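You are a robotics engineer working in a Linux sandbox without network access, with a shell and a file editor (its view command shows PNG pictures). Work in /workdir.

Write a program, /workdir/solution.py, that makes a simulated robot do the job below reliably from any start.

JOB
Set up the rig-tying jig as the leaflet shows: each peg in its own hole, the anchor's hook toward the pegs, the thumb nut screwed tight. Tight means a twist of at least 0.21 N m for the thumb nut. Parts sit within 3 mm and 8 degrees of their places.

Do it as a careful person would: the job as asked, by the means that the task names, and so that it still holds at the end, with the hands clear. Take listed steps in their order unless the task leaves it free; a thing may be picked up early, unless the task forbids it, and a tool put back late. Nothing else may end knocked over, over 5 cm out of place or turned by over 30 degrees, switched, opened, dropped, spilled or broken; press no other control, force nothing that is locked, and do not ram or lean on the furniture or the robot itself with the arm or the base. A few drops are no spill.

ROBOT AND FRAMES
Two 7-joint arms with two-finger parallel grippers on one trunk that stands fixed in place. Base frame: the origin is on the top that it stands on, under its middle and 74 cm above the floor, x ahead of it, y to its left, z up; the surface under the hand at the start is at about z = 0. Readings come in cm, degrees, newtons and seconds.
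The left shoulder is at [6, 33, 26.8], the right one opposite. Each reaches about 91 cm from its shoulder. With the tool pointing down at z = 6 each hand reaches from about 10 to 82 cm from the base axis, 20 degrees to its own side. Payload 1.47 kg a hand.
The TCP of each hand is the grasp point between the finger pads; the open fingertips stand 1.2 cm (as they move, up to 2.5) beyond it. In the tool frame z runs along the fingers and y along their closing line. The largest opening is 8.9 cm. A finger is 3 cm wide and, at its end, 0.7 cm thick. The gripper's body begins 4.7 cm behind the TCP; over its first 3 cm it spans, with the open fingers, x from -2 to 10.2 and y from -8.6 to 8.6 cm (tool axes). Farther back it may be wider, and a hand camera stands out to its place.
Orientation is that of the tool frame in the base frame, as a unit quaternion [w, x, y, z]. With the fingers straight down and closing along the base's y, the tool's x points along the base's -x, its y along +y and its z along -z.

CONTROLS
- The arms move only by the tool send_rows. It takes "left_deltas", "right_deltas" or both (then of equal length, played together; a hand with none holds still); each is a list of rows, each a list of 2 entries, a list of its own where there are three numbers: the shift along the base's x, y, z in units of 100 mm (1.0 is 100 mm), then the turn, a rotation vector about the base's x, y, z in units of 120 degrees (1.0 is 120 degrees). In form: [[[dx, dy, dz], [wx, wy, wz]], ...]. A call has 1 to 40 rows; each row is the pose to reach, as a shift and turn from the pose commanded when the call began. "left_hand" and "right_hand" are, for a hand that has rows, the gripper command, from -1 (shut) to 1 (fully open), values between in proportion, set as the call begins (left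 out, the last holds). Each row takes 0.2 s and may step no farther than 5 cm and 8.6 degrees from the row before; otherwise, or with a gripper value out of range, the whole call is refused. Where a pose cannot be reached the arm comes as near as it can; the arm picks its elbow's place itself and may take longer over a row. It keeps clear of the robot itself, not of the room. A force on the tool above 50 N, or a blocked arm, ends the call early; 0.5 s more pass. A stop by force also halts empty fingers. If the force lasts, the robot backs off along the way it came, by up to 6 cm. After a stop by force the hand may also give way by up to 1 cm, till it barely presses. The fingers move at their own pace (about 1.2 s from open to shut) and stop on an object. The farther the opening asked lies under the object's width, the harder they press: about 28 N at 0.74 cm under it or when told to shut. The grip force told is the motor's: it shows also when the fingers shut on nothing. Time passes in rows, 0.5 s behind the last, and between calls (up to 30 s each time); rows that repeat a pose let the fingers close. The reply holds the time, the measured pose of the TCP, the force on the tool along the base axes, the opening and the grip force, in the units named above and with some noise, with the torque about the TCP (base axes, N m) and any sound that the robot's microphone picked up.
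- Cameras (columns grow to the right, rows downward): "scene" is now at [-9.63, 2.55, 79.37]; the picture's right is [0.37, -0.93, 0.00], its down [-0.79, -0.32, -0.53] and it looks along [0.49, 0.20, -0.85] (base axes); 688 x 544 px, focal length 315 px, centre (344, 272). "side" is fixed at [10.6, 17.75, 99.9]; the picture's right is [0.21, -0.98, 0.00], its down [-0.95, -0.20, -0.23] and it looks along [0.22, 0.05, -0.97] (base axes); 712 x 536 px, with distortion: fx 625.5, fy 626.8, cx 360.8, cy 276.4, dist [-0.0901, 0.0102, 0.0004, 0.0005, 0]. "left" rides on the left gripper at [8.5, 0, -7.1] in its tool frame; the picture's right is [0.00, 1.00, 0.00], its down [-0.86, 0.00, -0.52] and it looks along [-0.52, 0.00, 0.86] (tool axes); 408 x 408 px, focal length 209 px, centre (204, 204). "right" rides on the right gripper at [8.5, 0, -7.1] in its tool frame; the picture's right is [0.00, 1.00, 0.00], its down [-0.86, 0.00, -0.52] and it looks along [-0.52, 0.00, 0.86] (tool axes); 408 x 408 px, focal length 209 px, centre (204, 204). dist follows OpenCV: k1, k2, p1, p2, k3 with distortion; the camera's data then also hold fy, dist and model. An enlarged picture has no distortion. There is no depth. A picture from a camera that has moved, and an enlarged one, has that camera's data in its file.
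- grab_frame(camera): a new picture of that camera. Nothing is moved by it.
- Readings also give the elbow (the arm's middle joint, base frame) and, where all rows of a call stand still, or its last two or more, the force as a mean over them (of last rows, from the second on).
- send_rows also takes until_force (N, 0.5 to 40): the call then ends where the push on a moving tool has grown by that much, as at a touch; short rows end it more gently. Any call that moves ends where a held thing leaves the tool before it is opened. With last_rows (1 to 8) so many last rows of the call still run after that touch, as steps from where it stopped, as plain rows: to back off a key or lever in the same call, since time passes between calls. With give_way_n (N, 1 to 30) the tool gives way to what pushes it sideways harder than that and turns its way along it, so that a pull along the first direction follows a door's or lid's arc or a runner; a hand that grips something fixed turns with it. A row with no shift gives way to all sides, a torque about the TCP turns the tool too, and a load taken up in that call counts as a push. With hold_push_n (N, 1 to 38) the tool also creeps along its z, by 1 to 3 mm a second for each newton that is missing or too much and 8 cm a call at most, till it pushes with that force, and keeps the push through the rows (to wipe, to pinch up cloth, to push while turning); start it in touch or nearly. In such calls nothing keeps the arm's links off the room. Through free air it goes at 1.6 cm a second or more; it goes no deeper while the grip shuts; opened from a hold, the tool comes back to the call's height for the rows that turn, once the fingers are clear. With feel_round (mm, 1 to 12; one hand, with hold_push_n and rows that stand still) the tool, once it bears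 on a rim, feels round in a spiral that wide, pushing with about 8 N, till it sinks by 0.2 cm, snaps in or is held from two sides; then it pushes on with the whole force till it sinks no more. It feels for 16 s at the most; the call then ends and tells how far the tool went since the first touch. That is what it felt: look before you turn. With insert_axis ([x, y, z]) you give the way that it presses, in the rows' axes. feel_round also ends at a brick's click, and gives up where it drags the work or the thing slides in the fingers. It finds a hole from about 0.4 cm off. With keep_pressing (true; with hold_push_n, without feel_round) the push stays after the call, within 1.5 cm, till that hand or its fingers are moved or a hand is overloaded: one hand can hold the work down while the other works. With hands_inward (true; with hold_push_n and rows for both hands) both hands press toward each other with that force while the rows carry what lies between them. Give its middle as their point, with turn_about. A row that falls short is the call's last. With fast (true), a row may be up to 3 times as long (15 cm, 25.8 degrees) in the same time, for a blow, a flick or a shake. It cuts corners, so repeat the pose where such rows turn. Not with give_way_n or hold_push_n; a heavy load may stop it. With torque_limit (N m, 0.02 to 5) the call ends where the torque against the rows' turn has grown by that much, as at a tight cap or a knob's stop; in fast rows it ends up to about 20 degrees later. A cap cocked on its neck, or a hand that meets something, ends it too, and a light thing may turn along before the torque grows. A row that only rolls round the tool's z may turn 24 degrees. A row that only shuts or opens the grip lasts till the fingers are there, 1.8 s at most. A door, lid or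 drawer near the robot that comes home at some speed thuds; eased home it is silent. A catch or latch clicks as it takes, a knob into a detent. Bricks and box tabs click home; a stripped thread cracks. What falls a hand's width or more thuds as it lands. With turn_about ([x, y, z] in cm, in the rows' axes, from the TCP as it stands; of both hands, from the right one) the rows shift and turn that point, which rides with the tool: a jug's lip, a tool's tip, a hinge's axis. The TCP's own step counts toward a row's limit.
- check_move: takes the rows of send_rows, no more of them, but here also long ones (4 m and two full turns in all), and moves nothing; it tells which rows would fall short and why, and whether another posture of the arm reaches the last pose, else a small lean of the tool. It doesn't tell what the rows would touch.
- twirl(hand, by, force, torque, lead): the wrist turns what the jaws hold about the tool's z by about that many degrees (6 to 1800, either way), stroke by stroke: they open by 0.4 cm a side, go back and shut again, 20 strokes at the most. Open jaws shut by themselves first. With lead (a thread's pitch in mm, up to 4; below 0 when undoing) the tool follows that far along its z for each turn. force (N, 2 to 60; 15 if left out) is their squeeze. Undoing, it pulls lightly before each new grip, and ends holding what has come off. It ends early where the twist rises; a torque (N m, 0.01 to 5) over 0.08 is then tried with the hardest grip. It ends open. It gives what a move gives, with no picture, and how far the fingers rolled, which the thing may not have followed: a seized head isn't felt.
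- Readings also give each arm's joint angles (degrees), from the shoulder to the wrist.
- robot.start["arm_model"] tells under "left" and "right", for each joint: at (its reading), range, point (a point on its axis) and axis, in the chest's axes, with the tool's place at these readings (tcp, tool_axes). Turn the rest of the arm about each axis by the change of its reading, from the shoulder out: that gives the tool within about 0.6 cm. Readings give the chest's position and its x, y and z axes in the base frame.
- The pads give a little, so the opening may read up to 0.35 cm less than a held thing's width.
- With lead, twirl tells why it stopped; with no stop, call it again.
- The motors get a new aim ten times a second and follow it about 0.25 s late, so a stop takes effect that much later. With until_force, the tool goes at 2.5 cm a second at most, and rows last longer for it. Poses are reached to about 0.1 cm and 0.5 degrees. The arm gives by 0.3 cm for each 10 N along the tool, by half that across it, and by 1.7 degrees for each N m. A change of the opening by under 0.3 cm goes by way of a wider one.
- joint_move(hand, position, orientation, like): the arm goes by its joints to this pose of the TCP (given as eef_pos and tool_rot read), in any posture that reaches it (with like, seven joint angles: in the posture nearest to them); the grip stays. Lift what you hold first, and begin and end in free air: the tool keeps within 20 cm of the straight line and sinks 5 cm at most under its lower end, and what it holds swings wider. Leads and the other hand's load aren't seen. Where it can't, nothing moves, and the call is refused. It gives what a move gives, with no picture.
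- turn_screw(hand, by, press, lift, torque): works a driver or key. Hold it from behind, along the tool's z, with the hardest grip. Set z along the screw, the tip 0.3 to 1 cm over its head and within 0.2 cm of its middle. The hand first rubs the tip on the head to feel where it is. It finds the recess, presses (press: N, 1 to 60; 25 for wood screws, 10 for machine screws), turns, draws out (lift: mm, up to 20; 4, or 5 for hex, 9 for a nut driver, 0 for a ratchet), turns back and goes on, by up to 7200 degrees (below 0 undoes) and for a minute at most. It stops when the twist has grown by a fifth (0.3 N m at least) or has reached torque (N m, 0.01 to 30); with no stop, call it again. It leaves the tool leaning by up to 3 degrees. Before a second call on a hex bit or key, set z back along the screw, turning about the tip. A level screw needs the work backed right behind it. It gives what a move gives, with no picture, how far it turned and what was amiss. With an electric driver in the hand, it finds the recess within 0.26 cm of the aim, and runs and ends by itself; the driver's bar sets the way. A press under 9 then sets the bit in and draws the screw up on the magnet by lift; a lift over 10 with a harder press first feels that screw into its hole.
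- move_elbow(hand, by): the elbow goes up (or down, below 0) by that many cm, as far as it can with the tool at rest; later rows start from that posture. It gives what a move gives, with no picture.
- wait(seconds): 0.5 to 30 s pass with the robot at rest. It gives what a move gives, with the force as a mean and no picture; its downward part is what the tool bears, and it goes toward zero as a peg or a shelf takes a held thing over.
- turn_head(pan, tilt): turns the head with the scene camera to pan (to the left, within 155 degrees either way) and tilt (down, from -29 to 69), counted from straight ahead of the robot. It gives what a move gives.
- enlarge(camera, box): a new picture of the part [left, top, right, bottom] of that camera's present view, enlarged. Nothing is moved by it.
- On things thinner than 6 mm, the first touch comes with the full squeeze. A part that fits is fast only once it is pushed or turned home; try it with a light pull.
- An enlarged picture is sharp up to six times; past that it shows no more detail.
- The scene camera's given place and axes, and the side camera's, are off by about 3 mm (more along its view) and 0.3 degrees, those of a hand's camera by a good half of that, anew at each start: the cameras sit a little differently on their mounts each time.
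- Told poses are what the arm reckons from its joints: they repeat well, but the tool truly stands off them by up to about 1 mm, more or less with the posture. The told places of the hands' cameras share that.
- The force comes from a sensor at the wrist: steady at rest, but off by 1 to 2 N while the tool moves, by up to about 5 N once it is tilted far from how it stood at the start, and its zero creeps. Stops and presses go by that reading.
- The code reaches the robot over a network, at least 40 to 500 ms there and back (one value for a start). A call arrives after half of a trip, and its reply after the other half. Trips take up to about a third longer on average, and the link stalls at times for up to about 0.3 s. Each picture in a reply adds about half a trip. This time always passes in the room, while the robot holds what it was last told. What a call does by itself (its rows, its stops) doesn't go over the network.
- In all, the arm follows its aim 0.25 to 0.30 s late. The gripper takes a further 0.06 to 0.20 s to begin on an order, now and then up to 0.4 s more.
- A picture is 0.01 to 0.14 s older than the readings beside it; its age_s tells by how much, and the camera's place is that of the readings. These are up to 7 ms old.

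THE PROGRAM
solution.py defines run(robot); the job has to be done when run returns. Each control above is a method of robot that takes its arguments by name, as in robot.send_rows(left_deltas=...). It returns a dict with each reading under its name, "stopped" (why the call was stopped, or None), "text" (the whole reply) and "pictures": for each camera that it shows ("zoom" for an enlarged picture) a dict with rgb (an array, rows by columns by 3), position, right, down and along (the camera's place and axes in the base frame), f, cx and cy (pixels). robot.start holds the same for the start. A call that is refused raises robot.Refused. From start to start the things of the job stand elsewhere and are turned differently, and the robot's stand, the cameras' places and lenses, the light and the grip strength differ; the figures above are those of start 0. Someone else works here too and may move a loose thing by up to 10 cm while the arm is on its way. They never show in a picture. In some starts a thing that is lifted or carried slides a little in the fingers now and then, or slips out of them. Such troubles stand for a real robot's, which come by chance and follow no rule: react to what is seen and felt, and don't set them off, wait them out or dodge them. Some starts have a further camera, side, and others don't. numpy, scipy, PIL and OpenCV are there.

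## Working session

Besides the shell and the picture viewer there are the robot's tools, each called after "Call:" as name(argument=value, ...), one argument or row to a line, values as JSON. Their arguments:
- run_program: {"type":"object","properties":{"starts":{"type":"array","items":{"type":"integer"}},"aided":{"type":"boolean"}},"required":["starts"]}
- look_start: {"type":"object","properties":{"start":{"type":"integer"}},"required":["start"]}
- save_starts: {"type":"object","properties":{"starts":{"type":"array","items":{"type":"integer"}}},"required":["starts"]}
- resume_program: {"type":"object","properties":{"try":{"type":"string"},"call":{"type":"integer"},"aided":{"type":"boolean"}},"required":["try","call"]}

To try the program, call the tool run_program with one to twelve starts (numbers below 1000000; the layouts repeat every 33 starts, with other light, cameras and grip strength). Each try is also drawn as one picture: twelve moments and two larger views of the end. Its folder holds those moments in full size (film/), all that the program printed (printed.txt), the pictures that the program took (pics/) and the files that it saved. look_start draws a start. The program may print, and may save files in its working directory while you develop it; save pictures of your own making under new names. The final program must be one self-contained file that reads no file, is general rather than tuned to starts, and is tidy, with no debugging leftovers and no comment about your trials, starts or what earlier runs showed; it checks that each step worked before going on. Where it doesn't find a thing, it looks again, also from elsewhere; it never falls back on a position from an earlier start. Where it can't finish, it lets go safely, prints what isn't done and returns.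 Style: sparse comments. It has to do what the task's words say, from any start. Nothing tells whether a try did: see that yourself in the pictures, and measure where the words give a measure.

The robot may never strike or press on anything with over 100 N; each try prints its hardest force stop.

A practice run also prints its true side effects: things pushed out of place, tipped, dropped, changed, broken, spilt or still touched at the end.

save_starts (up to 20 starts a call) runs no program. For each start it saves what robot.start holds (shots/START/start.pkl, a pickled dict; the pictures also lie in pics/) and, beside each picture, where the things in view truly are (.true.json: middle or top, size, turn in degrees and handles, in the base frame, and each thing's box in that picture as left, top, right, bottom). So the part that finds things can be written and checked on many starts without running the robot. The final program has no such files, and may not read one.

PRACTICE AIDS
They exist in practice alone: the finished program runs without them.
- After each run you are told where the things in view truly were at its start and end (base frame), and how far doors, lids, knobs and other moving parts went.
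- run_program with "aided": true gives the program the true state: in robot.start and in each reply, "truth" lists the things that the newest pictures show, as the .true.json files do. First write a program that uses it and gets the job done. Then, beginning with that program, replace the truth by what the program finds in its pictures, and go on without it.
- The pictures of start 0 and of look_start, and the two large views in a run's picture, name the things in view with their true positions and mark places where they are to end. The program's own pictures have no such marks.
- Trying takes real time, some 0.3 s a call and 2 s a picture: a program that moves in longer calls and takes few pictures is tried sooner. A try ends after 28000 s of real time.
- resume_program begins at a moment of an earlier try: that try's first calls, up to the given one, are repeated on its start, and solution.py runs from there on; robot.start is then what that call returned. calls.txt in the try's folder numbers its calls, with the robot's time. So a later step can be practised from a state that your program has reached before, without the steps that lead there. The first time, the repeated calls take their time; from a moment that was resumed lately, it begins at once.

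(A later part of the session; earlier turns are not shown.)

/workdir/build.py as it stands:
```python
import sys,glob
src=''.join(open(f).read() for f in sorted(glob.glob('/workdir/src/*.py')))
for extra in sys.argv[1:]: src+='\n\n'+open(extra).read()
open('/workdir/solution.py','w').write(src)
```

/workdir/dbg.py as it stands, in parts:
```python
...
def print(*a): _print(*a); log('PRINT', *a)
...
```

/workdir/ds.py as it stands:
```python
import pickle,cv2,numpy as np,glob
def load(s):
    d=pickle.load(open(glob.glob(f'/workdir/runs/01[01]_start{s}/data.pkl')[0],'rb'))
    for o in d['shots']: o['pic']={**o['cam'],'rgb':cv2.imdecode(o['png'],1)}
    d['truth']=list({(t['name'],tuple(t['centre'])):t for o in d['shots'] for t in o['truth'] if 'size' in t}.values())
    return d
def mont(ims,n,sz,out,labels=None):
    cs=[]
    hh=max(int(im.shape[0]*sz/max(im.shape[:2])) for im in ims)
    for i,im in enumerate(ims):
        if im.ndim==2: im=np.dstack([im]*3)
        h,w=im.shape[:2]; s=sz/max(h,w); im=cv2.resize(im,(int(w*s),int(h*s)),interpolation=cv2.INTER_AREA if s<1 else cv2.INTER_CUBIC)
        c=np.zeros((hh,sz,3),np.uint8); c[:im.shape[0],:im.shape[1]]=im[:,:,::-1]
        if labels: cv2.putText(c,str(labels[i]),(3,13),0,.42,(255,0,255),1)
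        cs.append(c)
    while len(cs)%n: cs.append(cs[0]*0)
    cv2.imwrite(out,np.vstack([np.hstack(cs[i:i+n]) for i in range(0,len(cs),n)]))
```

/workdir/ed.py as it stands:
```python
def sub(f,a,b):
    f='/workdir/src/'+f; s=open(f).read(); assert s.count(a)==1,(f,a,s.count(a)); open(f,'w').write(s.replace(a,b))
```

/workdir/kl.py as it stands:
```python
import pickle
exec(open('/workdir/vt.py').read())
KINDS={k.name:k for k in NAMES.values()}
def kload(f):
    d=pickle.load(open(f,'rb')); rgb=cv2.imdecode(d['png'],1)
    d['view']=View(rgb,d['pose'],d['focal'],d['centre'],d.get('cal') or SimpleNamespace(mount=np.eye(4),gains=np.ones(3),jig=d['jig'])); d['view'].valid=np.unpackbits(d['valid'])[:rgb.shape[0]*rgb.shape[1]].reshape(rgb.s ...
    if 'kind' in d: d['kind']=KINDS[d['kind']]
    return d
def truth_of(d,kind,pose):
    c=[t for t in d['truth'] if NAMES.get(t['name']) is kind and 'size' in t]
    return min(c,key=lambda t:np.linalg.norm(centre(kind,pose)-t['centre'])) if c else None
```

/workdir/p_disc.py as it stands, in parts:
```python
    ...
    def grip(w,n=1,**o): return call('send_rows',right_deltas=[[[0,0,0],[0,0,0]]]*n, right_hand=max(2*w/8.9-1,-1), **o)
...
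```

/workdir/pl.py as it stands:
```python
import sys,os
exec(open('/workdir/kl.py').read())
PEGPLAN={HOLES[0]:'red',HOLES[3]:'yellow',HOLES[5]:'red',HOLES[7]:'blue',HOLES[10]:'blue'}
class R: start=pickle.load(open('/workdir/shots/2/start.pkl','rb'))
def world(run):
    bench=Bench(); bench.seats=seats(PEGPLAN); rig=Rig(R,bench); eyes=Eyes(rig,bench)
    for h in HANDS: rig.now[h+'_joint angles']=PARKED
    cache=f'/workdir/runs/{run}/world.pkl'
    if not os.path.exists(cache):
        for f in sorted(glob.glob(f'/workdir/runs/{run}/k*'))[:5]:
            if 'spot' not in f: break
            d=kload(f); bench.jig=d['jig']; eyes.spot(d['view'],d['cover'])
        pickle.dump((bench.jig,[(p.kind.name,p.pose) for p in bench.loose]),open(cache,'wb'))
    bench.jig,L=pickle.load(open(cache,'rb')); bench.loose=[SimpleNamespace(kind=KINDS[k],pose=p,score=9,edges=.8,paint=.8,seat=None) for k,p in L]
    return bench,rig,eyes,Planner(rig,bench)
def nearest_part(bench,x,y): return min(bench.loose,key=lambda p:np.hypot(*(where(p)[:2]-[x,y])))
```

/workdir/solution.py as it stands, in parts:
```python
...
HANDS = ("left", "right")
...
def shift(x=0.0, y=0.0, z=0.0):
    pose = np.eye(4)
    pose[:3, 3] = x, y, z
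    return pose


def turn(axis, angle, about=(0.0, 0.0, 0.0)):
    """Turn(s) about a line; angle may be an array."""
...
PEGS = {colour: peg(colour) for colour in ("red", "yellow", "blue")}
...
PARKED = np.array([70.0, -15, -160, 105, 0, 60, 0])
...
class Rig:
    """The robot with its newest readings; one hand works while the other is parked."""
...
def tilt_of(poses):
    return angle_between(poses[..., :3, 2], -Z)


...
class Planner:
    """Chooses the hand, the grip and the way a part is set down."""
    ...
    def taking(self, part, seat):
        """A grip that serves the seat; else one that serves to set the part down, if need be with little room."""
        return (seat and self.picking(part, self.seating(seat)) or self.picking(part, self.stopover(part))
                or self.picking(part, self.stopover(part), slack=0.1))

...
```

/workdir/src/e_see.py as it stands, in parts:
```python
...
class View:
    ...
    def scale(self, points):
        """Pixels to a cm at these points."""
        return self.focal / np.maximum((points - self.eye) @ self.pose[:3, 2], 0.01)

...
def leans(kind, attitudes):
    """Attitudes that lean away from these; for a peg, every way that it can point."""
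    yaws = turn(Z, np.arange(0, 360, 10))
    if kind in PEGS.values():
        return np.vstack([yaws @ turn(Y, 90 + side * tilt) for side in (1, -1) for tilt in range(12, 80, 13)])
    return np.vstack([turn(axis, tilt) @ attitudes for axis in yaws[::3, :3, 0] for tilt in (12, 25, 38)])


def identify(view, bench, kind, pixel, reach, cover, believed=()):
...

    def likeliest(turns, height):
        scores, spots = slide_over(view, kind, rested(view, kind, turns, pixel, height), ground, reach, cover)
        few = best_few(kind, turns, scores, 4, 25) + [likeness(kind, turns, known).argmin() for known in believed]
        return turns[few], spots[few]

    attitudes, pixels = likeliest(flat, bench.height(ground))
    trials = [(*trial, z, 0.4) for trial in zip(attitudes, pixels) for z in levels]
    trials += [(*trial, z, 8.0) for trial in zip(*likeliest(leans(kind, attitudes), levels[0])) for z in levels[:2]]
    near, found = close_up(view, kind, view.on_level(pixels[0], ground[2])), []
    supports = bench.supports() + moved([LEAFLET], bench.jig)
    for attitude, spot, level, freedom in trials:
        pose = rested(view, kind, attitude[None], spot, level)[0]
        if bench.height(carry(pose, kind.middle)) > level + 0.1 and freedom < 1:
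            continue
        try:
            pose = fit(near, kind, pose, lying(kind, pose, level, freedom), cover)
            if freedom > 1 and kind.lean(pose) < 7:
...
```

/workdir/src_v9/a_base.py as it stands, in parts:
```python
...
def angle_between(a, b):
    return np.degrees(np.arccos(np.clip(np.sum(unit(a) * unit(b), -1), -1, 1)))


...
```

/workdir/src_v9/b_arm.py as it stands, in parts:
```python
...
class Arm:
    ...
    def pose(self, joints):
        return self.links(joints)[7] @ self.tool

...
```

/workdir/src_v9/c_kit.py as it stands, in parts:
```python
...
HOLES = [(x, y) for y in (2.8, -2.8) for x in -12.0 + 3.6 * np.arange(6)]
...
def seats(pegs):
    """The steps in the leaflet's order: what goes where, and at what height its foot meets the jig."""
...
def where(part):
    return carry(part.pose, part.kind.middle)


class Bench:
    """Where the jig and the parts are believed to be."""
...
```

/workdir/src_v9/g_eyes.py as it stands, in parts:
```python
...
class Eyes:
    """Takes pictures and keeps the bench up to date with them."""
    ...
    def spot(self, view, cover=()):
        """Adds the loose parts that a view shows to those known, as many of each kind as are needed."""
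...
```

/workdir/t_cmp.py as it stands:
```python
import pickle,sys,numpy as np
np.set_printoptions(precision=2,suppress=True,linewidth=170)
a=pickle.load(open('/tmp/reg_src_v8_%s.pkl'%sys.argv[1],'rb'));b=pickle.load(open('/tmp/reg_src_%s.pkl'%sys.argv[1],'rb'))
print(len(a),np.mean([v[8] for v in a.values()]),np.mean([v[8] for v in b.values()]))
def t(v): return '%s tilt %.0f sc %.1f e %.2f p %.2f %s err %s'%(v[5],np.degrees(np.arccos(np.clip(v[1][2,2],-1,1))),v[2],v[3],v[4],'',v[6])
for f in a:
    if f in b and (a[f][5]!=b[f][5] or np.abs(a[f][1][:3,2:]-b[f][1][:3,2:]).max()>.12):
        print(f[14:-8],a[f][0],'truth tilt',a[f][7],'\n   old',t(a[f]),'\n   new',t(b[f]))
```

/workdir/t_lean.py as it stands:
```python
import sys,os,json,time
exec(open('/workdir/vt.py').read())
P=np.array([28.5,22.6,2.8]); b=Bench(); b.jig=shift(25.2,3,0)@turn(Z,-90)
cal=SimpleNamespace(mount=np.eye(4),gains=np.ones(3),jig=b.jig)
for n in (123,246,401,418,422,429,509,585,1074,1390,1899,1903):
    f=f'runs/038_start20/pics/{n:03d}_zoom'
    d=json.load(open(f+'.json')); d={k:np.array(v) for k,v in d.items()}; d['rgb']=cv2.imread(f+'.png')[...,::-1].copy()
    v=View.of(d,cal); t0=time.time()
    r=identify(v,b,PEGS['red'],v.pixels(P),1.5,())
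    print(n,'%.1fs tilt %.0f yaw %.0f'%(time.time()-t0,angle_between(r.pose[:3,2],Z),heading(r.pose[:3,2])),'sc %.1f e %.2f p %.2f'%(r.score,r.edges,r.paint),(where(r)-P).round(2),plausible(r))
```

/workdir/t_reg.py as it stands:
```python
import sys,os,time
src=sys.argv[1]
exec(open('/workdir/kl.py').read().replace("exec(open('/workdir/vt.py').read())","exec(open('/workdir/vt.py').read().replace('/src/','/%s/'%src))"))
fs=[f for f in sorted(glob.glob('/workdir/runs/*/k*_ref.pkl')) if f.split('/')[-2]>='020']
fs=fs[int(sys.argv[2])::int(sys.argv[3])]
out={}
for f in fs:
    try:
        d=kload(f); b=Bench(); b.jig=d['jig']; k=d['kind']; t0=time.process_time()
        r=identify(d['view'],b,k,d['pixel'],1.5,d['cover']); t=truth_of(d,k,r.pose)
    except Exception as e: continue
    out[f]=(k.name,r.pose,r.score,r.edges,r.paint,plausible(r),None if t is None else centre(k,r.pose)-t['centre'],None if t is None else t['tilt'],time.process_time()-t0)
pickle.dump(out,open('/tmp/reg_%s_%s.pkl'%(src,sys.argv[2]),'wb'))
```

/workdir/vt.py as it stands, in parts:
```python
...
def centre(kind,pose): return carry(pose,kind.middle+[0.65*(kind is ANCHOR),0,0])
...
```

```bash
cd /workdir && PYTHONPATH=. python - <<'E'
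from ed import sub
sub('e_see.py','''        return turns[few], spots[few]
''','''        beside = spots[few[0]] + 0.3 * view.scale(ground) * yaws[::9, :2, 0]
        return turns[few + few[:1] * len(beside)], np.vstack([spots[few], beside])
''')
sub('e_see.py','''    trials += [(*trial, z, 8.0) for trial in zip(*likeliest(leans(kind, attitudes), levels[0])) for z in levels[:2]]
''','''    trials += [(*trial, z, 8.0) for trial in zip(*likeliest(leans(kind, attitudes[:4]), levels[0])) for z in levels[:2]]
''')
E
cat > cmp.sh <<'E'
python t_cmp.py $1 | awk 'NR==1{print;next} {b=b $0 "\n"} (NR-1)%3==0{ if (b ~ /True/) printf "%s", b; b=""}'
E
(python t_reg.py src 1 2 & python t_reg.py src 0 2; wait); sh cmp.sh 0; sh cmp.sh 1
```

```text
569 0.27825257425307554 0.6898840629156414
020_start15/k056 spool truth tilt 25 
   old True tilt 26 sc 45.7 e 0.95 p 0.93  err [0.11 0.05 0.06] 
   new True tilt 29 sc 44.6 e 0.94 p 0.93  err [0.14 0.06 0.18]
020_start15/k058 spool truth tilt 25 
   old True tilt 20 sc 38.7 e 0.84 p 0.92  err [ 0.04 -0.01 -0.12] 
   new True tilt 29 sc 43.4 e 0.91 p 0.93  err [0.18 0.02 0.15]
020_start35/k052 red peg truth tilt 90 
   old True tilt 0 sc 3.4 e 0.55 p 0.40  err [ 1.51 -1.21  1.53] 
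   new True tilt 90 sc 6.6 e 0.51 p 0.73  err [0.16 0.08 0.  ]
020_start35/k055 red peg truth tilt 90 
   old False tilt 90 sc 4.1 e 0.45 p 0.53  err [ 0.44  0.11 -0.  ] 
   new True tilt 90 sc 6.7 e 0.51 p 0.74  err [ 0.13  0.09 -0.  ]
021_start0/k017 red peg truth tilt 0 
   old True tilt 0 sc 5.1 e 0.53 p 0.76  err [-0.25  0.36 -0.07] 
   new True tilt 0 sc 10.2 e 0.84 p 0.88  err [-0.02  0.12 -0.07]
021_start10/k026 yellow peg truth tilt 0 
   old True tilt 12 sc 4.0 e 0.59 p 0.92  err [-0.27  0.05 -0.06] 
   new True tilt 0 sc 10.4 e 0.85 p 0.87  err [-0.12  0.01 -0.07]
022_start13/k002 anchor truth tilt 0 
   old True tilt 10 sc 11.2 e 0.72 p 0.85  err [-0.9  -0.4  -1.27] 
   new True tilt 0 sc 11.4 e 0.67 p 0.90  err [-0.05 -0.12 -0.06]
022_start15/k076 spool truth tilt 25 
   old True tilt 21 sc 39.3 e 0.82 p 0.92  err [ 0.2   0.01 -0.12] 
   new True tilt 25 sc 46.6 e 0.93 p 0.94  err [0.12 0.03 0.04]
022_start19/k002 anchor truth tilt 106 
   old False tilt 51 sc 5.9 e 0.42 p 0.81  err [-1.14  0.54 -0.1 ] 
   new True tilt 104 sc 11.2 e 0.64 p 0.76  err [-0.1  -0.13 -0.02]
022_start2/k064 red peg truth tilt 90 
   old True tilt 83 sc 6.9 e 0.51 p 0.80  err [0.17 0.03 0.12] 
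   new False tilt 81 sc 6.4 e 0.48 p 0.82  err [0.18 0.04 0.15]
023_start50/k026 anchor truth tilt 90 
   old True tilt 86 sc 11.9 e 0.78 p 0.45  err [-0.04 -0.12  0.06] 
   new True tilt 82 sc 13.0 e 0.84 p 0.50  err [-0.08 -0.12  0.08]
023_start78/k050 red peg truth tilt 0 
   old False tilt 180 sc 5.3 e 0.47 p 0.94  err [ 0.39 -0.11 -0.07] 
   new True tilt 0 sc 8.6 e 0.78 p 0.93  err [ 0.02 -0.01 -0.07]
023_start78/k072 spool truth tilt 19 
   old True tilt 17 sc 41.0 e 0.79 p 0.83  err [-0.11  0.01 -0.04] 
   new True tilt 13 sc 29.7 e 0.68 p 0.80  err [-0.25 -0.09 -0.21]
023_start84/k050 yellow peg truth tilt 0 
   old False tilt 11 sc 5.1 e 0.47 p 0.89  err [-1.44  0.7  -1.26] 
   new True tilt 0 sc 11.1 e 0.76 p 0.88  err [ 0.05 -0.07 -0.07]
023_start84/k061 blue peg truth tilt 90 
   old True tilt 90 sc 9.6 e 0.61 p 0.84  err [0.1  0.04 0.  ] 
   new True tilt 83 sc 9.8 e 0.69 p 0.81  err [ 0.07 -0.07  0.12]
030_start113/k011 anchor truth tilt 92 
   old True tilt 90 sc 13.6 e 0.69 p 0.87  err [ 0.13  0.1  -0.37] 
   new True tilt 97 sc 15.0 e 0.76 p 0.75  err [-0.1  -0.07 -0.07]
030_start117/k034 yellow peg truth tilt 0 
   old False tilt 0 sc 4.5 e 0.38 p 0.89  err [-1.5   0.68 -1.27] 
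   new True tilt 0 sc 10.5 e 0.73 p 0.87  err [-0.12  0.11 -0.07]
030_start78/k062 red peg truth tilt 0 
   old False tilt 180 sc 5.0 e 0.46 p 0.93  err [ 0.29 -0.07 -0.07] 
   new True tilt 0 sc 8.8 e 0.80 p 0.91  err [-0.07  0.03 -0.07]
030_start78/k096 spool truth tilt 39 
   old False tilt 114 sc 19.3 e 0.46 p 0.79  err [0.07 0.08 0.39] 
   new True tilt 38 sc 41.8 e 0.87 p 0.90  err [0.08 0.04 0.03]
031_start100/k023 red peg truth tilt 0 
   old True tilt 0 sc 5.5 e 0.57 p 0.81  err [-0.27 -0.08 -0.07] 
   new True tilt 0 sc 9.6 e 0.84 p 0.87  err [-0.1   0.   -0.07]
031_start101/k085 spool truth tilt 20 
   old True tilt 15 sc 22.8 e 0.60 p 0.61  err [-0.13  0.02 -0.24] 
   new True tilt 20 sc 43.5 e 0.94 p 0.69  err [ 0.11 -0.03 -0.03]
031_start118/k002 anchor truth tilt 106 
   old True tilt 103 sc 13.1 e 0.66 p 0.77  err [ 0.09 -0.2   0.02] 
   new True tilt 108 sc 9.6 e 0.54 p 0.80  err [ 0.1  -0.16  0.11]
036_start113/k011 spool truth tilt 15 
   old True tilt 14 sc 42.7 e 0.85 p 0.94  err [-0.09 -0.08 -0.1 ] 
   new True tilt 15 sc 48.9 e 0.90 p 0.94  err [-0.07  0.01 -0.05]
036_start113/k013 spool truth tilt 15 
   old True tilt 14 sc 41.7 e 0.81 p 0.94  err [-0.12  0.07 -0.1 ] 
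   new True tilt 15 sc 51.0 e 0.93 p 0.94  err [-0.09 -0.04 -0.05]
036_start113/k015 spool truth tilt 15 
   old True tilt 15 sc 50.2 e 0.94 p 0.95  err [-0.08 -0.   -0.05] 
   new True tilt 14 sc 44.0 e 0.87 p 0.94  err [-0.1   0.09 -0.08]
569 0.2695756046942001 0.6602057976432342
020_start15/k057 spool truth tilt 25 
   old True tilt 20 sc 33.2 e 0.74 p 0.90  err [ 0.02 -0.   -0.15] 
   new True tilt 24 sc 40.6 e 0.86 p 0.92  err [ 0.    0.   -0.01]
020_start47/k010 guide truth tilt 0 
   old True tilt 10 sc 9.2 e 0.55 p 0.74  err [ 0.08  0.03 -0.02] 
   new False tilt 0 sc 8.0 e 0.47 p 0.79  err [ 0.02 -0.07 -0.06]
021_start7/k022 blue peg truth tilt 0 
   old True tilt 8 sc 5.9 e 0.56 p 0.86  err [ 0.34  0.21 -1.25] 
   new True tilt 0 sc 9.7 e 0.78 p 0.94  err [-0.04 -0.08 -0.07]
022_start19/k006 anchor truth tilt 106 
   old True tilt 100 sc 11.6 e 0.68 p 0.71  err [-0.12  0.03 -0.17] 
   new True tilt 101 sc 14.8 e 0.71 p 0.79  err [-0.11 -0.02 -0.12]
022_start2/k083 spool truth tilt 20 
   old True tilt 14 sc 23.5 e 0.61 p 0.63  err [-0.32  0.16 -0.3 ] 
   new True tilt 21 sc 44.0 e 0.94 p 0.71  err [-0.    0.15 -0.02]
023_start78/k051 red peg truth tilt 0 
   old False tilt 12 sc 4.5 e 0.49 p 0.69  err [-0.35 -0.19 -0.06] 
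   new True tilt 0 sc 8.8 e 0.74 p 0.91  err [ 0.04 -0.03 -0.07]
024_start109/k062 anchor truth tilt 90 
   old True tilt 90 sc 11.0 e 0.60 p 0.80  err [ 0.27 -0.2  -0.07] 
   new True tilt 90 sc 10.2 e 0.59 p 0.74  err [ 0.08 -0.15 -0.07]
024_start72/k095 thumb nut truth tilt 33 
   old True tilt 0 sc 7.5 e 0.53 p 0.82  err [-0.24 -0.08 -0.25] 
   new True tilt 36 sc 10.4 e 0.75 p 0.82  err [-0.1   0.05  0.06]
024_start72/k097 thumb nut truth tilt 33 
   old False tilt 33 sc 6.7 e 0.80 p 0.35  err [-0.12 -0.03  0.02] 
   new True tilt 34 sc 6.7 e 0.81 p 0.35  err [-0.1  -0.02  0.04]
030_start104/k030 blue peg truth tilt 0 
   old True tilt 0 sc 5.4 e 0.54 p 0.79  err [-0.27 -0.27 -0.07] 
   new True tilt 0 sc 10.0 e 0.80 p 0.91  err [-0.08 -0.03 -0.07]
030_start107/k021 anchor truth tilt 90 
   old True tilt 96 sc 9.5 e 0.67 p 0.42  err [0.05 0.03 0.2 ] 
   new True tilt 103 sc 8.2 e 0.60 p 0.48  err [-0.07  0.    0.46]
030_start107/k023 anchor truth tilt 90 
   old True tilt 90 sc 9.4 e 0.64 p 0.46  err [ 0.08  0.03 -0.02] 
   new True tilt 95 sc 9.3 e 0.67 p 0.41  err [0.06 0.05 0.18]
030_start111/k011 anchor truth tilt 90 
   old True tilt 90 sc 12.8 e 0.55 p 0.82  err [ 0.1   0.16 -0.02] 
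   new True tilt 90 sc 13.6 e 0.63 p 0.72  err [ 0.02 -0.08 -0.02]
030_start117/k080 spool truth tilt 8 
   old True tilt 7 sc 25.4 e 0.72 p 0.88  err [-0.12  0.04  0.04] 
   new True tilt 7 sc 33.1 e 0.90 p 0.90  err [-0.05  0.01  0.04]
031_start100/k018 red peg truth tilt 0 
   old True tilt 12 sc 6.3 e 0.61 p 0.67  err [-0.52 -0.14 -0.06] 
   new True tilt 0 sc 9.4 e 0.79 p 0.85  err [-0.09 -0.05 -0.07]
031_start100/k022 red peg truth tilt 0 
   old True tilt 9 sc 6.4 e 0.62 p 0.69  err [-0.49 -0.19 -0.05] 
   new True tilt 0 sc 9.9 e 0.81 p 0.86  err [-0.11 -0.04 -0.07]
031_start100/k024 red peg truth tilt 0 
   old True tilt 0 sc 5.6 e 0.54 p 0.81  err [-0.2  -0.06 -0.07] 
   new True tilt 0 sc 9.5 e 0.79 p 0.86  err [-0.08 -0.03 -0.07]
031_start116/k027 blue peg truth tilt 0 
   old True tilt 0 sc 4.9 e 0.58 p 0.60  err [ 0.14  0.05 -0.07] 
   new True tilt 0 sc 9.0 e 0.82 p 0.69  err [-0.12 -0.07 -0.07]
036_start113/k012 spool truth tilt 15 
   old True tilt 18 sc 42.4 e 0.77 p 0.94  err [-0.08  0.05  0.08] 
   new True tilt 15 sc 50.9 e 0.93 p 0.94  err [-0.08 -0.02 -0.06]
037_start149/k026 blue peg truth tilt 0 
   old True tilt 12 sc 3.9 e 0.58 p 0.49  err [ 0.37  0.11 -0.06] 
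   new True tilt 0 sc 7.9 e 0.78 p 0.63  err [-0.03  0.04 -0.07]
```

```bash
cd /workdir && cat t_why.py | head -50; cat t_spot.py | head -40; cat t_ph.py | head -30; ls runs/03[0-7]*/k*_spot.pkl | wc -l
```

```text
exec(open('/workdir/pl.py').read())
def chain(pl,bench,part,verbose=True):
    seat=[s for s in bench.seats if s.kind is part.kind][0]; out=[]; t0=time.time()
    for step in range(4):
        plan=pl.taking(part,seat)
        if not plan:
            d=pl.pushing(part)
            if not d: out.append('NONE'); break
            out.append('push %s t%.0f %s'%(d.hand,tilt_of(d.tool),d.way)); part.pose=shift(*d.way)@part.pose; continue
        g=pl.rig.robot_gap(plan.hand,pl.rig.arms[plan.hand].body(plan.joints),pl.rig.parked[other_hand(plan.hand)])
        out.append('SLACK '*bool(plan.slack)+'%s c%.1f t%.0f>%.0f w%.1f/%.1f a%.1f d%.2f g%.1f %s'%(plan.hand[0],plan.cost,tilt_of(plan.tool),tilt_of(plan.place.tool),plan.grip.width,plan.grip.opening,plan.grip.aside,finger_tip(plan.grip.width)-min([carry(plan.grip.pose,p[0]) for p in part.kind.pinches if p[2]==plan.grip.width],key=lambda q:abs(q[0]-plan.grip.aside))[2],g,'SEAT' if plan.goal.seat else 'z%.0f+%.2f'%(plan.place.target[2,2],part.kind.lowest(plan.place.target)-1.2)))
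        if plan.goal.seat: break
        part.pose=shift(z=1.2-part.kind.lowest(plan.place.target))@plan.place.target
    return ' | '.join(out)+' %.0fs'%(time.time()-t0)
if __name__=='__main__':
  for a in sys.argv[1:]:
    run,x,y=a.split(','); bench,rig,eyes,pl=world(run); part=nearest_part(bench,float(x),float(y))
    bench.loose=[p for p in bench.loose if p is part or part.kind is ANCHOR or p.kind not in (ANCHOR,GUIDE)]
    if 'ALONE' in os.environ: bench.loose=[part]
    print(run,part.kind.name,where(part),chain(pl,bench,part),flush=True)
from vt import *
import sys,pickle
ims=[];L=[]
pegs={HOLES[0]:'red',HOLES[3]:'yellow',HOLES[5]:'red',HOLES[7]:'blue',HOLES[10]:'blue'}
_id=identify; ALL=[]
def identify(*a):
    r=_id(*a); ALL.append(r); return r
for s in map(int,sys.argv[1:]):
    d=ds.load(s); bench=Bench(); mount,bench.jig=cal(d); bench.seats=seats(pegs)
    class R: start=pickle.load(open(f'shots/{s}/start.pkl','rb'))
    rig=Rig(R,bench); eyes=Eyes(rig,bench)
    for h in HANDS: rig.now[h+'_joint angles']=PARKED
    m=mosaic(d); m=m.remounted(calibrate([m],[()],bench.jig,[.35]*6,[.02]*3+[.05]*3)[0])
    ALL.clear(); t0=time.time(); eyes.spot(m); print('start',s,'%.1fs'%(time.time()-t0),len(ALL))
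    for t in d['truth']:
        if t['name'] not in NAMES: continue
        k=NAMES[t['name']]; c=[p for p in bench.loose if p.kind is k and np.linalg.norm(centre(k,p.pose)-t['centre'])<2.5]
        if not c: print('   MISSED',t['name'],t['centre'],'blocked',blocked(np.array([t['centre']]),m.eye,rig.body(),1.5)); continue
        r=c[0]; r.ok=1; e=centre(k,r.pose)-t['centre']; tilt=angle_between(r.pose[:3,2],Z); ey=wrap(heading(r.pose[:3,0])-t['yaw'],360/len(k.twins)) if not k.round and t['tilt']<3 else 0
        if np.abs(e).max()>.45 or abs(tilt-t['tilt'])>8 or abs(ey)>6 or r.edges<.62 or r.paint<.5:
            print('  ',t['name'],e,'tilt %.0f/%d yaw %.1f score %.1f edges %.2f paint %.2f'%(tilt,t['tilt'],ey,r.score,r.edges,r.paint)); ims.append(draw(m,k,r.pose,px=160)); L.append(f"{s} {r.edges:.2f} {r.paint:.2f}")
    for r in ALL:
        if plausible(r) and not any(overlap(r,p) for p in bench.loose if hasattr(p,'ok')):
            print('   FALSE','kept'*any(r is p for p in bench.loose),r.kind.name,where(r),'score %.1f edges %.2f paint %.2f'%(r.score,r.edges,r.paint)); ims.append(draw(m,r.kind,r.pose,px=160)); L.append(f"F{s} {r.edges:.2f} {r.paint:.2f}")
ds.mont(ims,10,160,'v/a.png',L)
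import re,glob,sys,numpy as np
rows=[]
for f in sorted(sum([glob.glob(f'runs/{p}*/log.txt') for p in sys.argv[1:]],[])):
    eye=None
    for l in open(f):
        m=re.search(r'spot .* eye \[(.*?)\]',l)
        if m: eye=np.array(m[1].split(),float)
        m=re.match(r'.{11}    ([a-z ]+) at \[(.*?)\] tilt (\d+).*?(?:ERR \[(.*?)\].*)? sc (\S+) e (\S+) p (\S+)',l)
        if m:
            at=np.array(m[2].split(),float); e=np.linalg.norm(np.array(m[4].split(),float)) if m[4] else 99
            rows.append((m[1],at,e,float(m[5]),float(m[6]),float(m[7]),eye[2]>60,f[5:-8],l[:4]))
for k in sorted({r[0] for r in rows}):
    T=[r for r in rows if r[0]==k and r[2]<2.5]; P=[r for r in rows if r[0]==k and r[2]>=2.5]
    print(k,'true',len(T),'scores',np.percentile([r[3] for r in T],[0,10,50]).round(1),'edges',np.percentile([r[4] for r in T],[0,10,50]).round(2))
    for r in P: print('     PH',r[1].round(),'err %.0f'%r[2],r[3:])
295
```

```bash
cd /workdir && cat > t_sreg.py <<'E'
import sys,os,time
src=sys.argv[1]
exec(open('/workdir/kl.py').read().replace("exec(open('/workdir/vt.py').read())","exec(open('/workdir/vt.py').read().replace('/src/','/%s/'%src))"))
fs=[]
for r in sorted(glob.glob('/workdir/runs/03[01]*')):
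    fs+=sorted(glob.glob(r+'/k*_spot.pkl'))[:int(sys.argv[2])]
pegs={HOLES[0]:'red',HOLES[3]:'yellow',HOLES[5]:'red',HOLES[7]:'blue',HOLES[10]:'blue'}
for f in fs:
    d=kload(f); b=Bench(); b.jig=d['jig']; b.seats=seats(pegs)
    e=Eyes.__new__(Eyes); e.bench=b; e.phantoms=[]; e.rig=SimpleNamespace(body=lambda:np.array([[0,0,500.,1]]))
    t0=time.process_time(); e.spot(d['view'],d['cover']); good=0; bad=[]
    for p in b.loose:
        t=truth_of(d,p.kind,p.pose); err=99 if t is None else np.linalg.norm(centre(p.kind,p.pose)-t['centre'])
        if err<1 and abs(angle_between(p.pose[:3,2],Z)-t['tilt'])%170<20: good+=1
        else: bad.append('%s %s t%.0f/%s err %.1f sc %.1f'%(p.kind.name,where(p).round(),angle_between(p.pose[:3,2],Z),t and t['tilt'],err,p.score))
    print(f[14:-9],'%.0fs'%(time.process_time()-t0),good,bad,flush=True)
E
(python t_sreg.py src_v8 2 > /tmp/s_old.txt & python t_sreg.py src 2 > /tmp/s_new.txt; wait); paste -d'\n' /tmp/s_old.txt /tmp/s_new.txt | cut -c1-230; cat pl.py | head -40
```

```text
Still running in the background as job /tmp/bash_jobs.1000/8fbacaad62ce (pid 12707).
```

```bash
cd /workdir && paste -d'\n' /tmp/s_old.txt /tmp/s_new.txt | cut -c1-230; cat pl.py | head -40
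```

```text
030_start104/k001 18s 11 []
030_start104/k001 40s 11 []
030_start104/k029 9s 3 []
030_start104/k029 19s 3 ['brake disc [ 21. -23.   2.] t43/0 err 28.6 sc 5.5']
030_start106/k001 23s 9 ['blue peg [44. 47.  2.] t0/0 err 1.7 sc 12.5']
030_start106/k001 49s 9 ['blue peg [44. 47.  2.] t0/0 err 1.7 sc 12.5']
030_start106/k002 9s 4 []
030_start106/k002 20s 4 []
030_start107/k001 20s 10 ['blue peg [33. 37.  2.] t0/0 err 1.6 sc 10.8']
030_start107/k001 45s 10 ['blue peg [33. 37.  2.] t0/0 err 1.6 sc 10.8']
030_start107/k020 20s 10 ['blue peg [33. 37.  2.] t0/0 err 1.6 sc 10.3']
030_start107/k020 43s 10 ['blue peg [33. 37.  2.] t0/0 err 1.5 sc 10.4']
030_start109/k001 19s 10 []
030_start109/k001 33s 10 []
030_start109/k002 7s 2 []
030_start109/k002 12s 2 []
030_start111/k001 21s 11 []
030_start111/k001 34s 11 []
030_start111/k005 10s 3 ['spool [28. 22.  4.] t79/0 err 48.7 sc 4.1']
030_start111/k005 15s 3 ['spool [38. 23.  4.] t77/0 err 47.9 sc 11.4']
030_start113/k001 19s 8 ['guide [28. 58.  3.] t0/0 err 1.7 sc 17.7']
030_start113/k001 32s 8 ['guide [28. 58.  3.] t0/0 err 1.7 sc 17.7']
030_start113/k002 6s 2 []
030_start113/k002 9s 2 []
030_start117/k001 23s 10 ['red peg [52. 21.  2.] t0/0 err 1.6 sc 10.3']
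030_start117/k001 40s 10 ['red peg [52. 21.  2.] t0/0 err 1.6 sc 10.3']
030_start117/k035 14s 0 ['spool [-8. 46.  3.] t90/0 err 82.6 sc 16.1', 'yellow peg [18. 34.  2.] t0/0 err 1.7 sc 7.8', 'thumb nut [17. 35.  1.] t90/0 err 67.0 sc 6.0']
030_start117/k035 24s 0 ['spool [-7. 46.  3.] t90/0 err 82.3 sc 16.2', 'yellow peg [18. 34.  2.] t0/0 err 1.7 sc 7.8', 'thumb nut [17. 35.  1.] t90/0 err 67.0 sc 6.0', 'felt pad [ 9. 43.  1.] t34/0 err 65.8 sc 3.9']
030_start78/k001 17s 11 []
030_start78/k001 34s 11 []
030_start78/k005 3s 2 ['spool [37.  5.  4.] t75/0 err 29.6 sc 5.8']
030_start78/k005 5s 2 []
031_start100/k001 17s 11 []
031_start100/k001 37s 11 []
031_start100/k074 15s 3 ['guide [30. -7.  6.] t0/0 err 1.4 sc 10.0', 'red peg [32. -3.  5.] t0/0 err 1.4 sc 8.5', 'red peg [32. 15.  5.] t0/0 err 1.5 sc 8.2', 'yellow peg [32.  4.  5.] t0/0 err 1.4 sc 8.0', 'blue peg [27.  1.  5.]
031_start100/k074 33s 3 ['guide [30. -7.  6.] t0/0 err 1.4 sc 10.0', 'red peg [32. -3.  5.] t0/0 err 1.4 sc 8.5', 'red peg [32. 15.  5.] t0/0 err 1.5 sc 8.3', 'yellow peg [32.  4.  5.] t0/0 err 1.4 sc 8.0', 'blue peg [27.  1.  5.]
031_start101/k001 15s 9 []
031_start101/k001 35s 9 []
031_start101/k002 3s 1 []

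031_start103/k001 14s 10 []

031_start103/k002 8s 2 []

031_start105/k001 16s 11 []

031_start108/k001 14s 11 []

031_start110/k001 15s 11 []

031_start110/k081 14s 1 ['guide [30. -6.  6.] t0/0 err 1.4 sc 10.2', 'red peg [32. 15.  5.] t0/0 err 1.5 sc 8.2', 'red peg [32. -3.  5.] t0/0 err 1.5 sc 8.1', 'blue peg [27. 11.  5.] t0/0 err 1.4 sc 7.8', 'yellow peg [32.  4.  5.]

031_start112/k001 14s 11 []

031_start114/k001 17s 10 []

031_start114/k002 6s 2 ['felt pad [ 25. -15.   2.] t25/0 err 0.2 sc 5.8']

031_start115/k001 15s 11 []

031_start115/k074 6s 1 ['thumb nut [28.  4.  5.] t90/0 err 27.2 sc 4.2']

031_start116/k001 15s 10 ['thumb nut [17. -8.  1.] t0/21 err 0.5 sc 9.2']

031_start116/k002 7s 4 []

031_start118/k001 16s 10 ['yellow peg [52. 20.  2.] t0/0 err 1.6 sc 11.5']

031_start99/k001 16s 9 ['guide [52. 24.  3.] t0/0 err 1.6 sc 12.2']

031_start99/k002 3s 1 []

import sys,os
exec(open('/workdir/kl.py').read())
PEGPLAN={HOLES[0]:'red',HOLES[3]:'yellow',HOLES[5]:'red',HOLES[7]:'blue',HOLES[10]:'blue'}
class R: start=pickle.load(open('/workdir/shots/2/start.pkl','rb'))
def world(run):
    bench=Bench(); bench.seats=seats(PEGPLAN); rig=Rig(R,bench); eyes=Eyes(rig,bench)
    for h in HANDS: rig.now[h+'_joint angles']=PARKED
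    cache=f'/workdir/runs/{run}/world.pkl'
    if not os.path.exists(cache):
        for f in sorted(glob.glob(f'/workdir/runs/{run}/k*'))[:5]:
            if 'spot' not in f: break
            d=kload(f); bench.jig=d['jig']; eyes.spot(d['view'],d['cover'])
        pickle.dump((bench.jig,[(p.kind.name,p.pose) for p in bench.loose]),open(cache,'wb'))
    bench.jig,L=pickle.load(open(cache,'rb')); bench.loose=[SimpleNamespace(kind=KINDS[k],pose=p,score=9,edges=.8,paint=.8,seat=None) for k,p in L]
    return bench,rig,eyes,Planner(rig,bench)
def nearest_part(bench,x,y): return min(bench.loose,key=lambda p:np.hypot(*(where(p)[:2]-[x,y])))
```

```bash
cd /workdir && pkill -f t_sreg.py; cat > t_pl20.py <<'E'
exec(open('/workdir/pl.py').read())
bench=Bench(); bench.seats=seats(PEGPLAN); rig=Rig(R,bench); eyes=Eyes(rig,bench); pl=Planner(rig,bench)
for h in HANDS: rig.now[h+'_joint angles']=PARKED
bench.jig=shift(25.2,3,0)@turn(Z,-90)
k=PEGS['red']; T=turn(Z,-73)@turn(Y,52); T[:3,3]=np.array([28.43,22.5,2.8])-T[:3,:3]@k.middle
part=SimpleNamespace(kind=k,pose=T,score=9,edges=.8,paint=.8,seat=None); bench.loose=[part]
for n in (2,6):
    for s in bench.seats[:n]: s.filled=True
    seat=[s for s in bench.seats if s.kind is k and not s.filled][0]
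    t0=time.time(); p=pl.taking(part,seat)
    print(seat.pose[:3,3],p and (p.hand,round(p.cost,1),tilt_of(p.tool),p.grip.width,p.grip.opening,p.grip.aside,p.grip.cost,bool(p.goal.seat),p.slack),time.time()-t0)
E
python t_pl20.py; python build.py && python lint.py; diff final_v1.py solution.py; awk 'length>120' solution.py
```

```text
[-12.    2.8   2. ] ('right', np.float64(7.7), np.float64(7.019350177989438), 1.4, 3.0, -1, 2.645238095238095, True, 0.0) 2.0587711334228516
[6.  2.8 2. ] ('right', np.float64(7.6), np.float64(7.019350177989438), 1.4, 3.0, -1, 2.645238095238095, True, 0.0) 2.29611873626709
unused def run
shadows pushing leans
shadows viewpoint leans
shadows visit leans
attrs never read {None}
2082 lines; >120: 0 max 120
1025a1026,1033
> def leans(kind, attitudes):
>     """Attitudes that lean away from these; for a peg, every way that it can point."""
>     yaws = turn(Z, np.arange(0, 360, 10))
>     if kind in PEGS.values():
>         return np.vstack([yaws @ turn(Y, 90 + side * tilt) for side in (1, -1) for tilt in range(12, 80, 13)])
>     return np.vstack([turn(axis, tilt) @ attitudes for axis in yaws[::3, :3, 0] for tilt in (12, 25, 38)])
> 
> 
1032,1042c1040,1051
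<     turns = np.vstack([yaws[:1 if kind.round and abs(rest[2, 2]) > 0.9 else None] @ rest for rest in kind.rests])
<     level = bench.height(ground)
<     scores, pixels = slide_over(view, kind, rested(view, kind, turns, pixel, level), ground, reach, cover)
<     few = best_few(kind, turns, scores, 4, 25) + [likeness(kind, turns, pose).argmin() for pose in believed]
<     trials = [(turns[i], pixels[i], z, 0.4) for i in few for z in levels]
<     leans = np.array([turn(axis, angle) for axis in yaws[::3, :3, 0] for angle in (12, 25)])
<     leaning = np.vstack([leans @ turns[i] for i in few[:3]])
<     poses = rested(view, kind, leaning, np.repeat(pixels[few[:3]], len(leans), 0), levels[0])
<     scores, pixels = slide_over(view, kind, poses, carry(poses[0], kind.middle), 0.6, cover)
<     trials += [(leaning[i], pixels[i], z, 8.0) for i in best_few(kind, leaning, scores, 2, 25) for z in levels[:2]]
<     near, found = close_up(view, kind, carry(poses[0], kind.middle)), []
---
>     flat = np.vstack([yaws[:1 if kind.round and abs(rest[2, 2]) > 0.9 else None] @ rest for rest in kind.rests])
> 
>     def likeliest(turns, height):
>         scores, spots = slide_over(view, kind, rested(view, kind, turns, pixel, height), ground, reach, cover)
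>         few = best_few(kind, turns, scores, 4, 25) + [likeness(kind, turns, known).argmin() for known in believed]
>         beside = spots[few[0]] + 0.3 * view.scale(ground) * yaws[::9, :2, 0]
>         return turns[few + few[:1] * len(beside)], np.vstack([spots[few], beside])
> 
>     attitudes, pixels = likeliest(flat, bench.height(ground))
>     trials = [(*trial, z, 0.4) for trial in zip(attitudes, pixels) for z in levels]
>     trials += [(*trial, z, 8.0) for trial in zip(*likeliest(leans(kind, attitudes[:4]), levels[0])) for z in levels[:2]]
>     near, found = close_up(view, kind, view.on_level(pixels[0], ground[2])), []
1044,1045c1053,1054
<     for attitude, pixel, level, freedom in trials:
<         pose = rested(view, kind, attitude[None], pixel, level)[0]
---
>     for attitude, spot, level, freedom in trials:
>         pose = rested(view, kind, attitude[None], spot, level)[0]
```

```bash
cd /workdir && PYTHONPATH=. python - <<'E'
from ed import sub
sub('e_see.py','def leans(kind, attitudes):','def tipped(kind, attitudes):')
sub('e_see.py','''    trials += [(*trial, z, 8.0) for trial in zip(*likeliest(leans(kind, attitudes[:4]), levels[0])) for z in levels[:2]]
''','''    leaning = likeliest(tipped(kind, attitudes[:4]), levels[0])
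    trials += [(*trial, z, 8.0) for trial in zip(*leaning) for z in levels[:2]]
''')
E
python build.py && python lint.py && python t_lean.py | head -4 && cp solution.py final_v2.py && rm -rf src_v9 && cp -r src src_v9 && md5sum solution.py
```

```text
unused def run
attrs never read {None}
2083 lines; >120: 0 max 120
123 0.5s tilt 50 yaw -74 sc 10.0 e 0.79 p 0.91 [-0.07 -0.14  0.05] True
246 0.6s tilt 54 yaw -74 sc 9.8 e 0.65 p 0.82 [-0.11 -0.14 -0.06] True
401 0.5s tilt 51 yaw -72 sc 10.4 e 0.81 p 0.91 [-0.04 -0.14  0.02] True
418 0.5s tilt 52 yaw -73 sc 9.5 e 0.89 p 0.94 [-0.06 -0.12  0.  ] True
22f588a2e60282730580c2a9b1609382  solution.py
```

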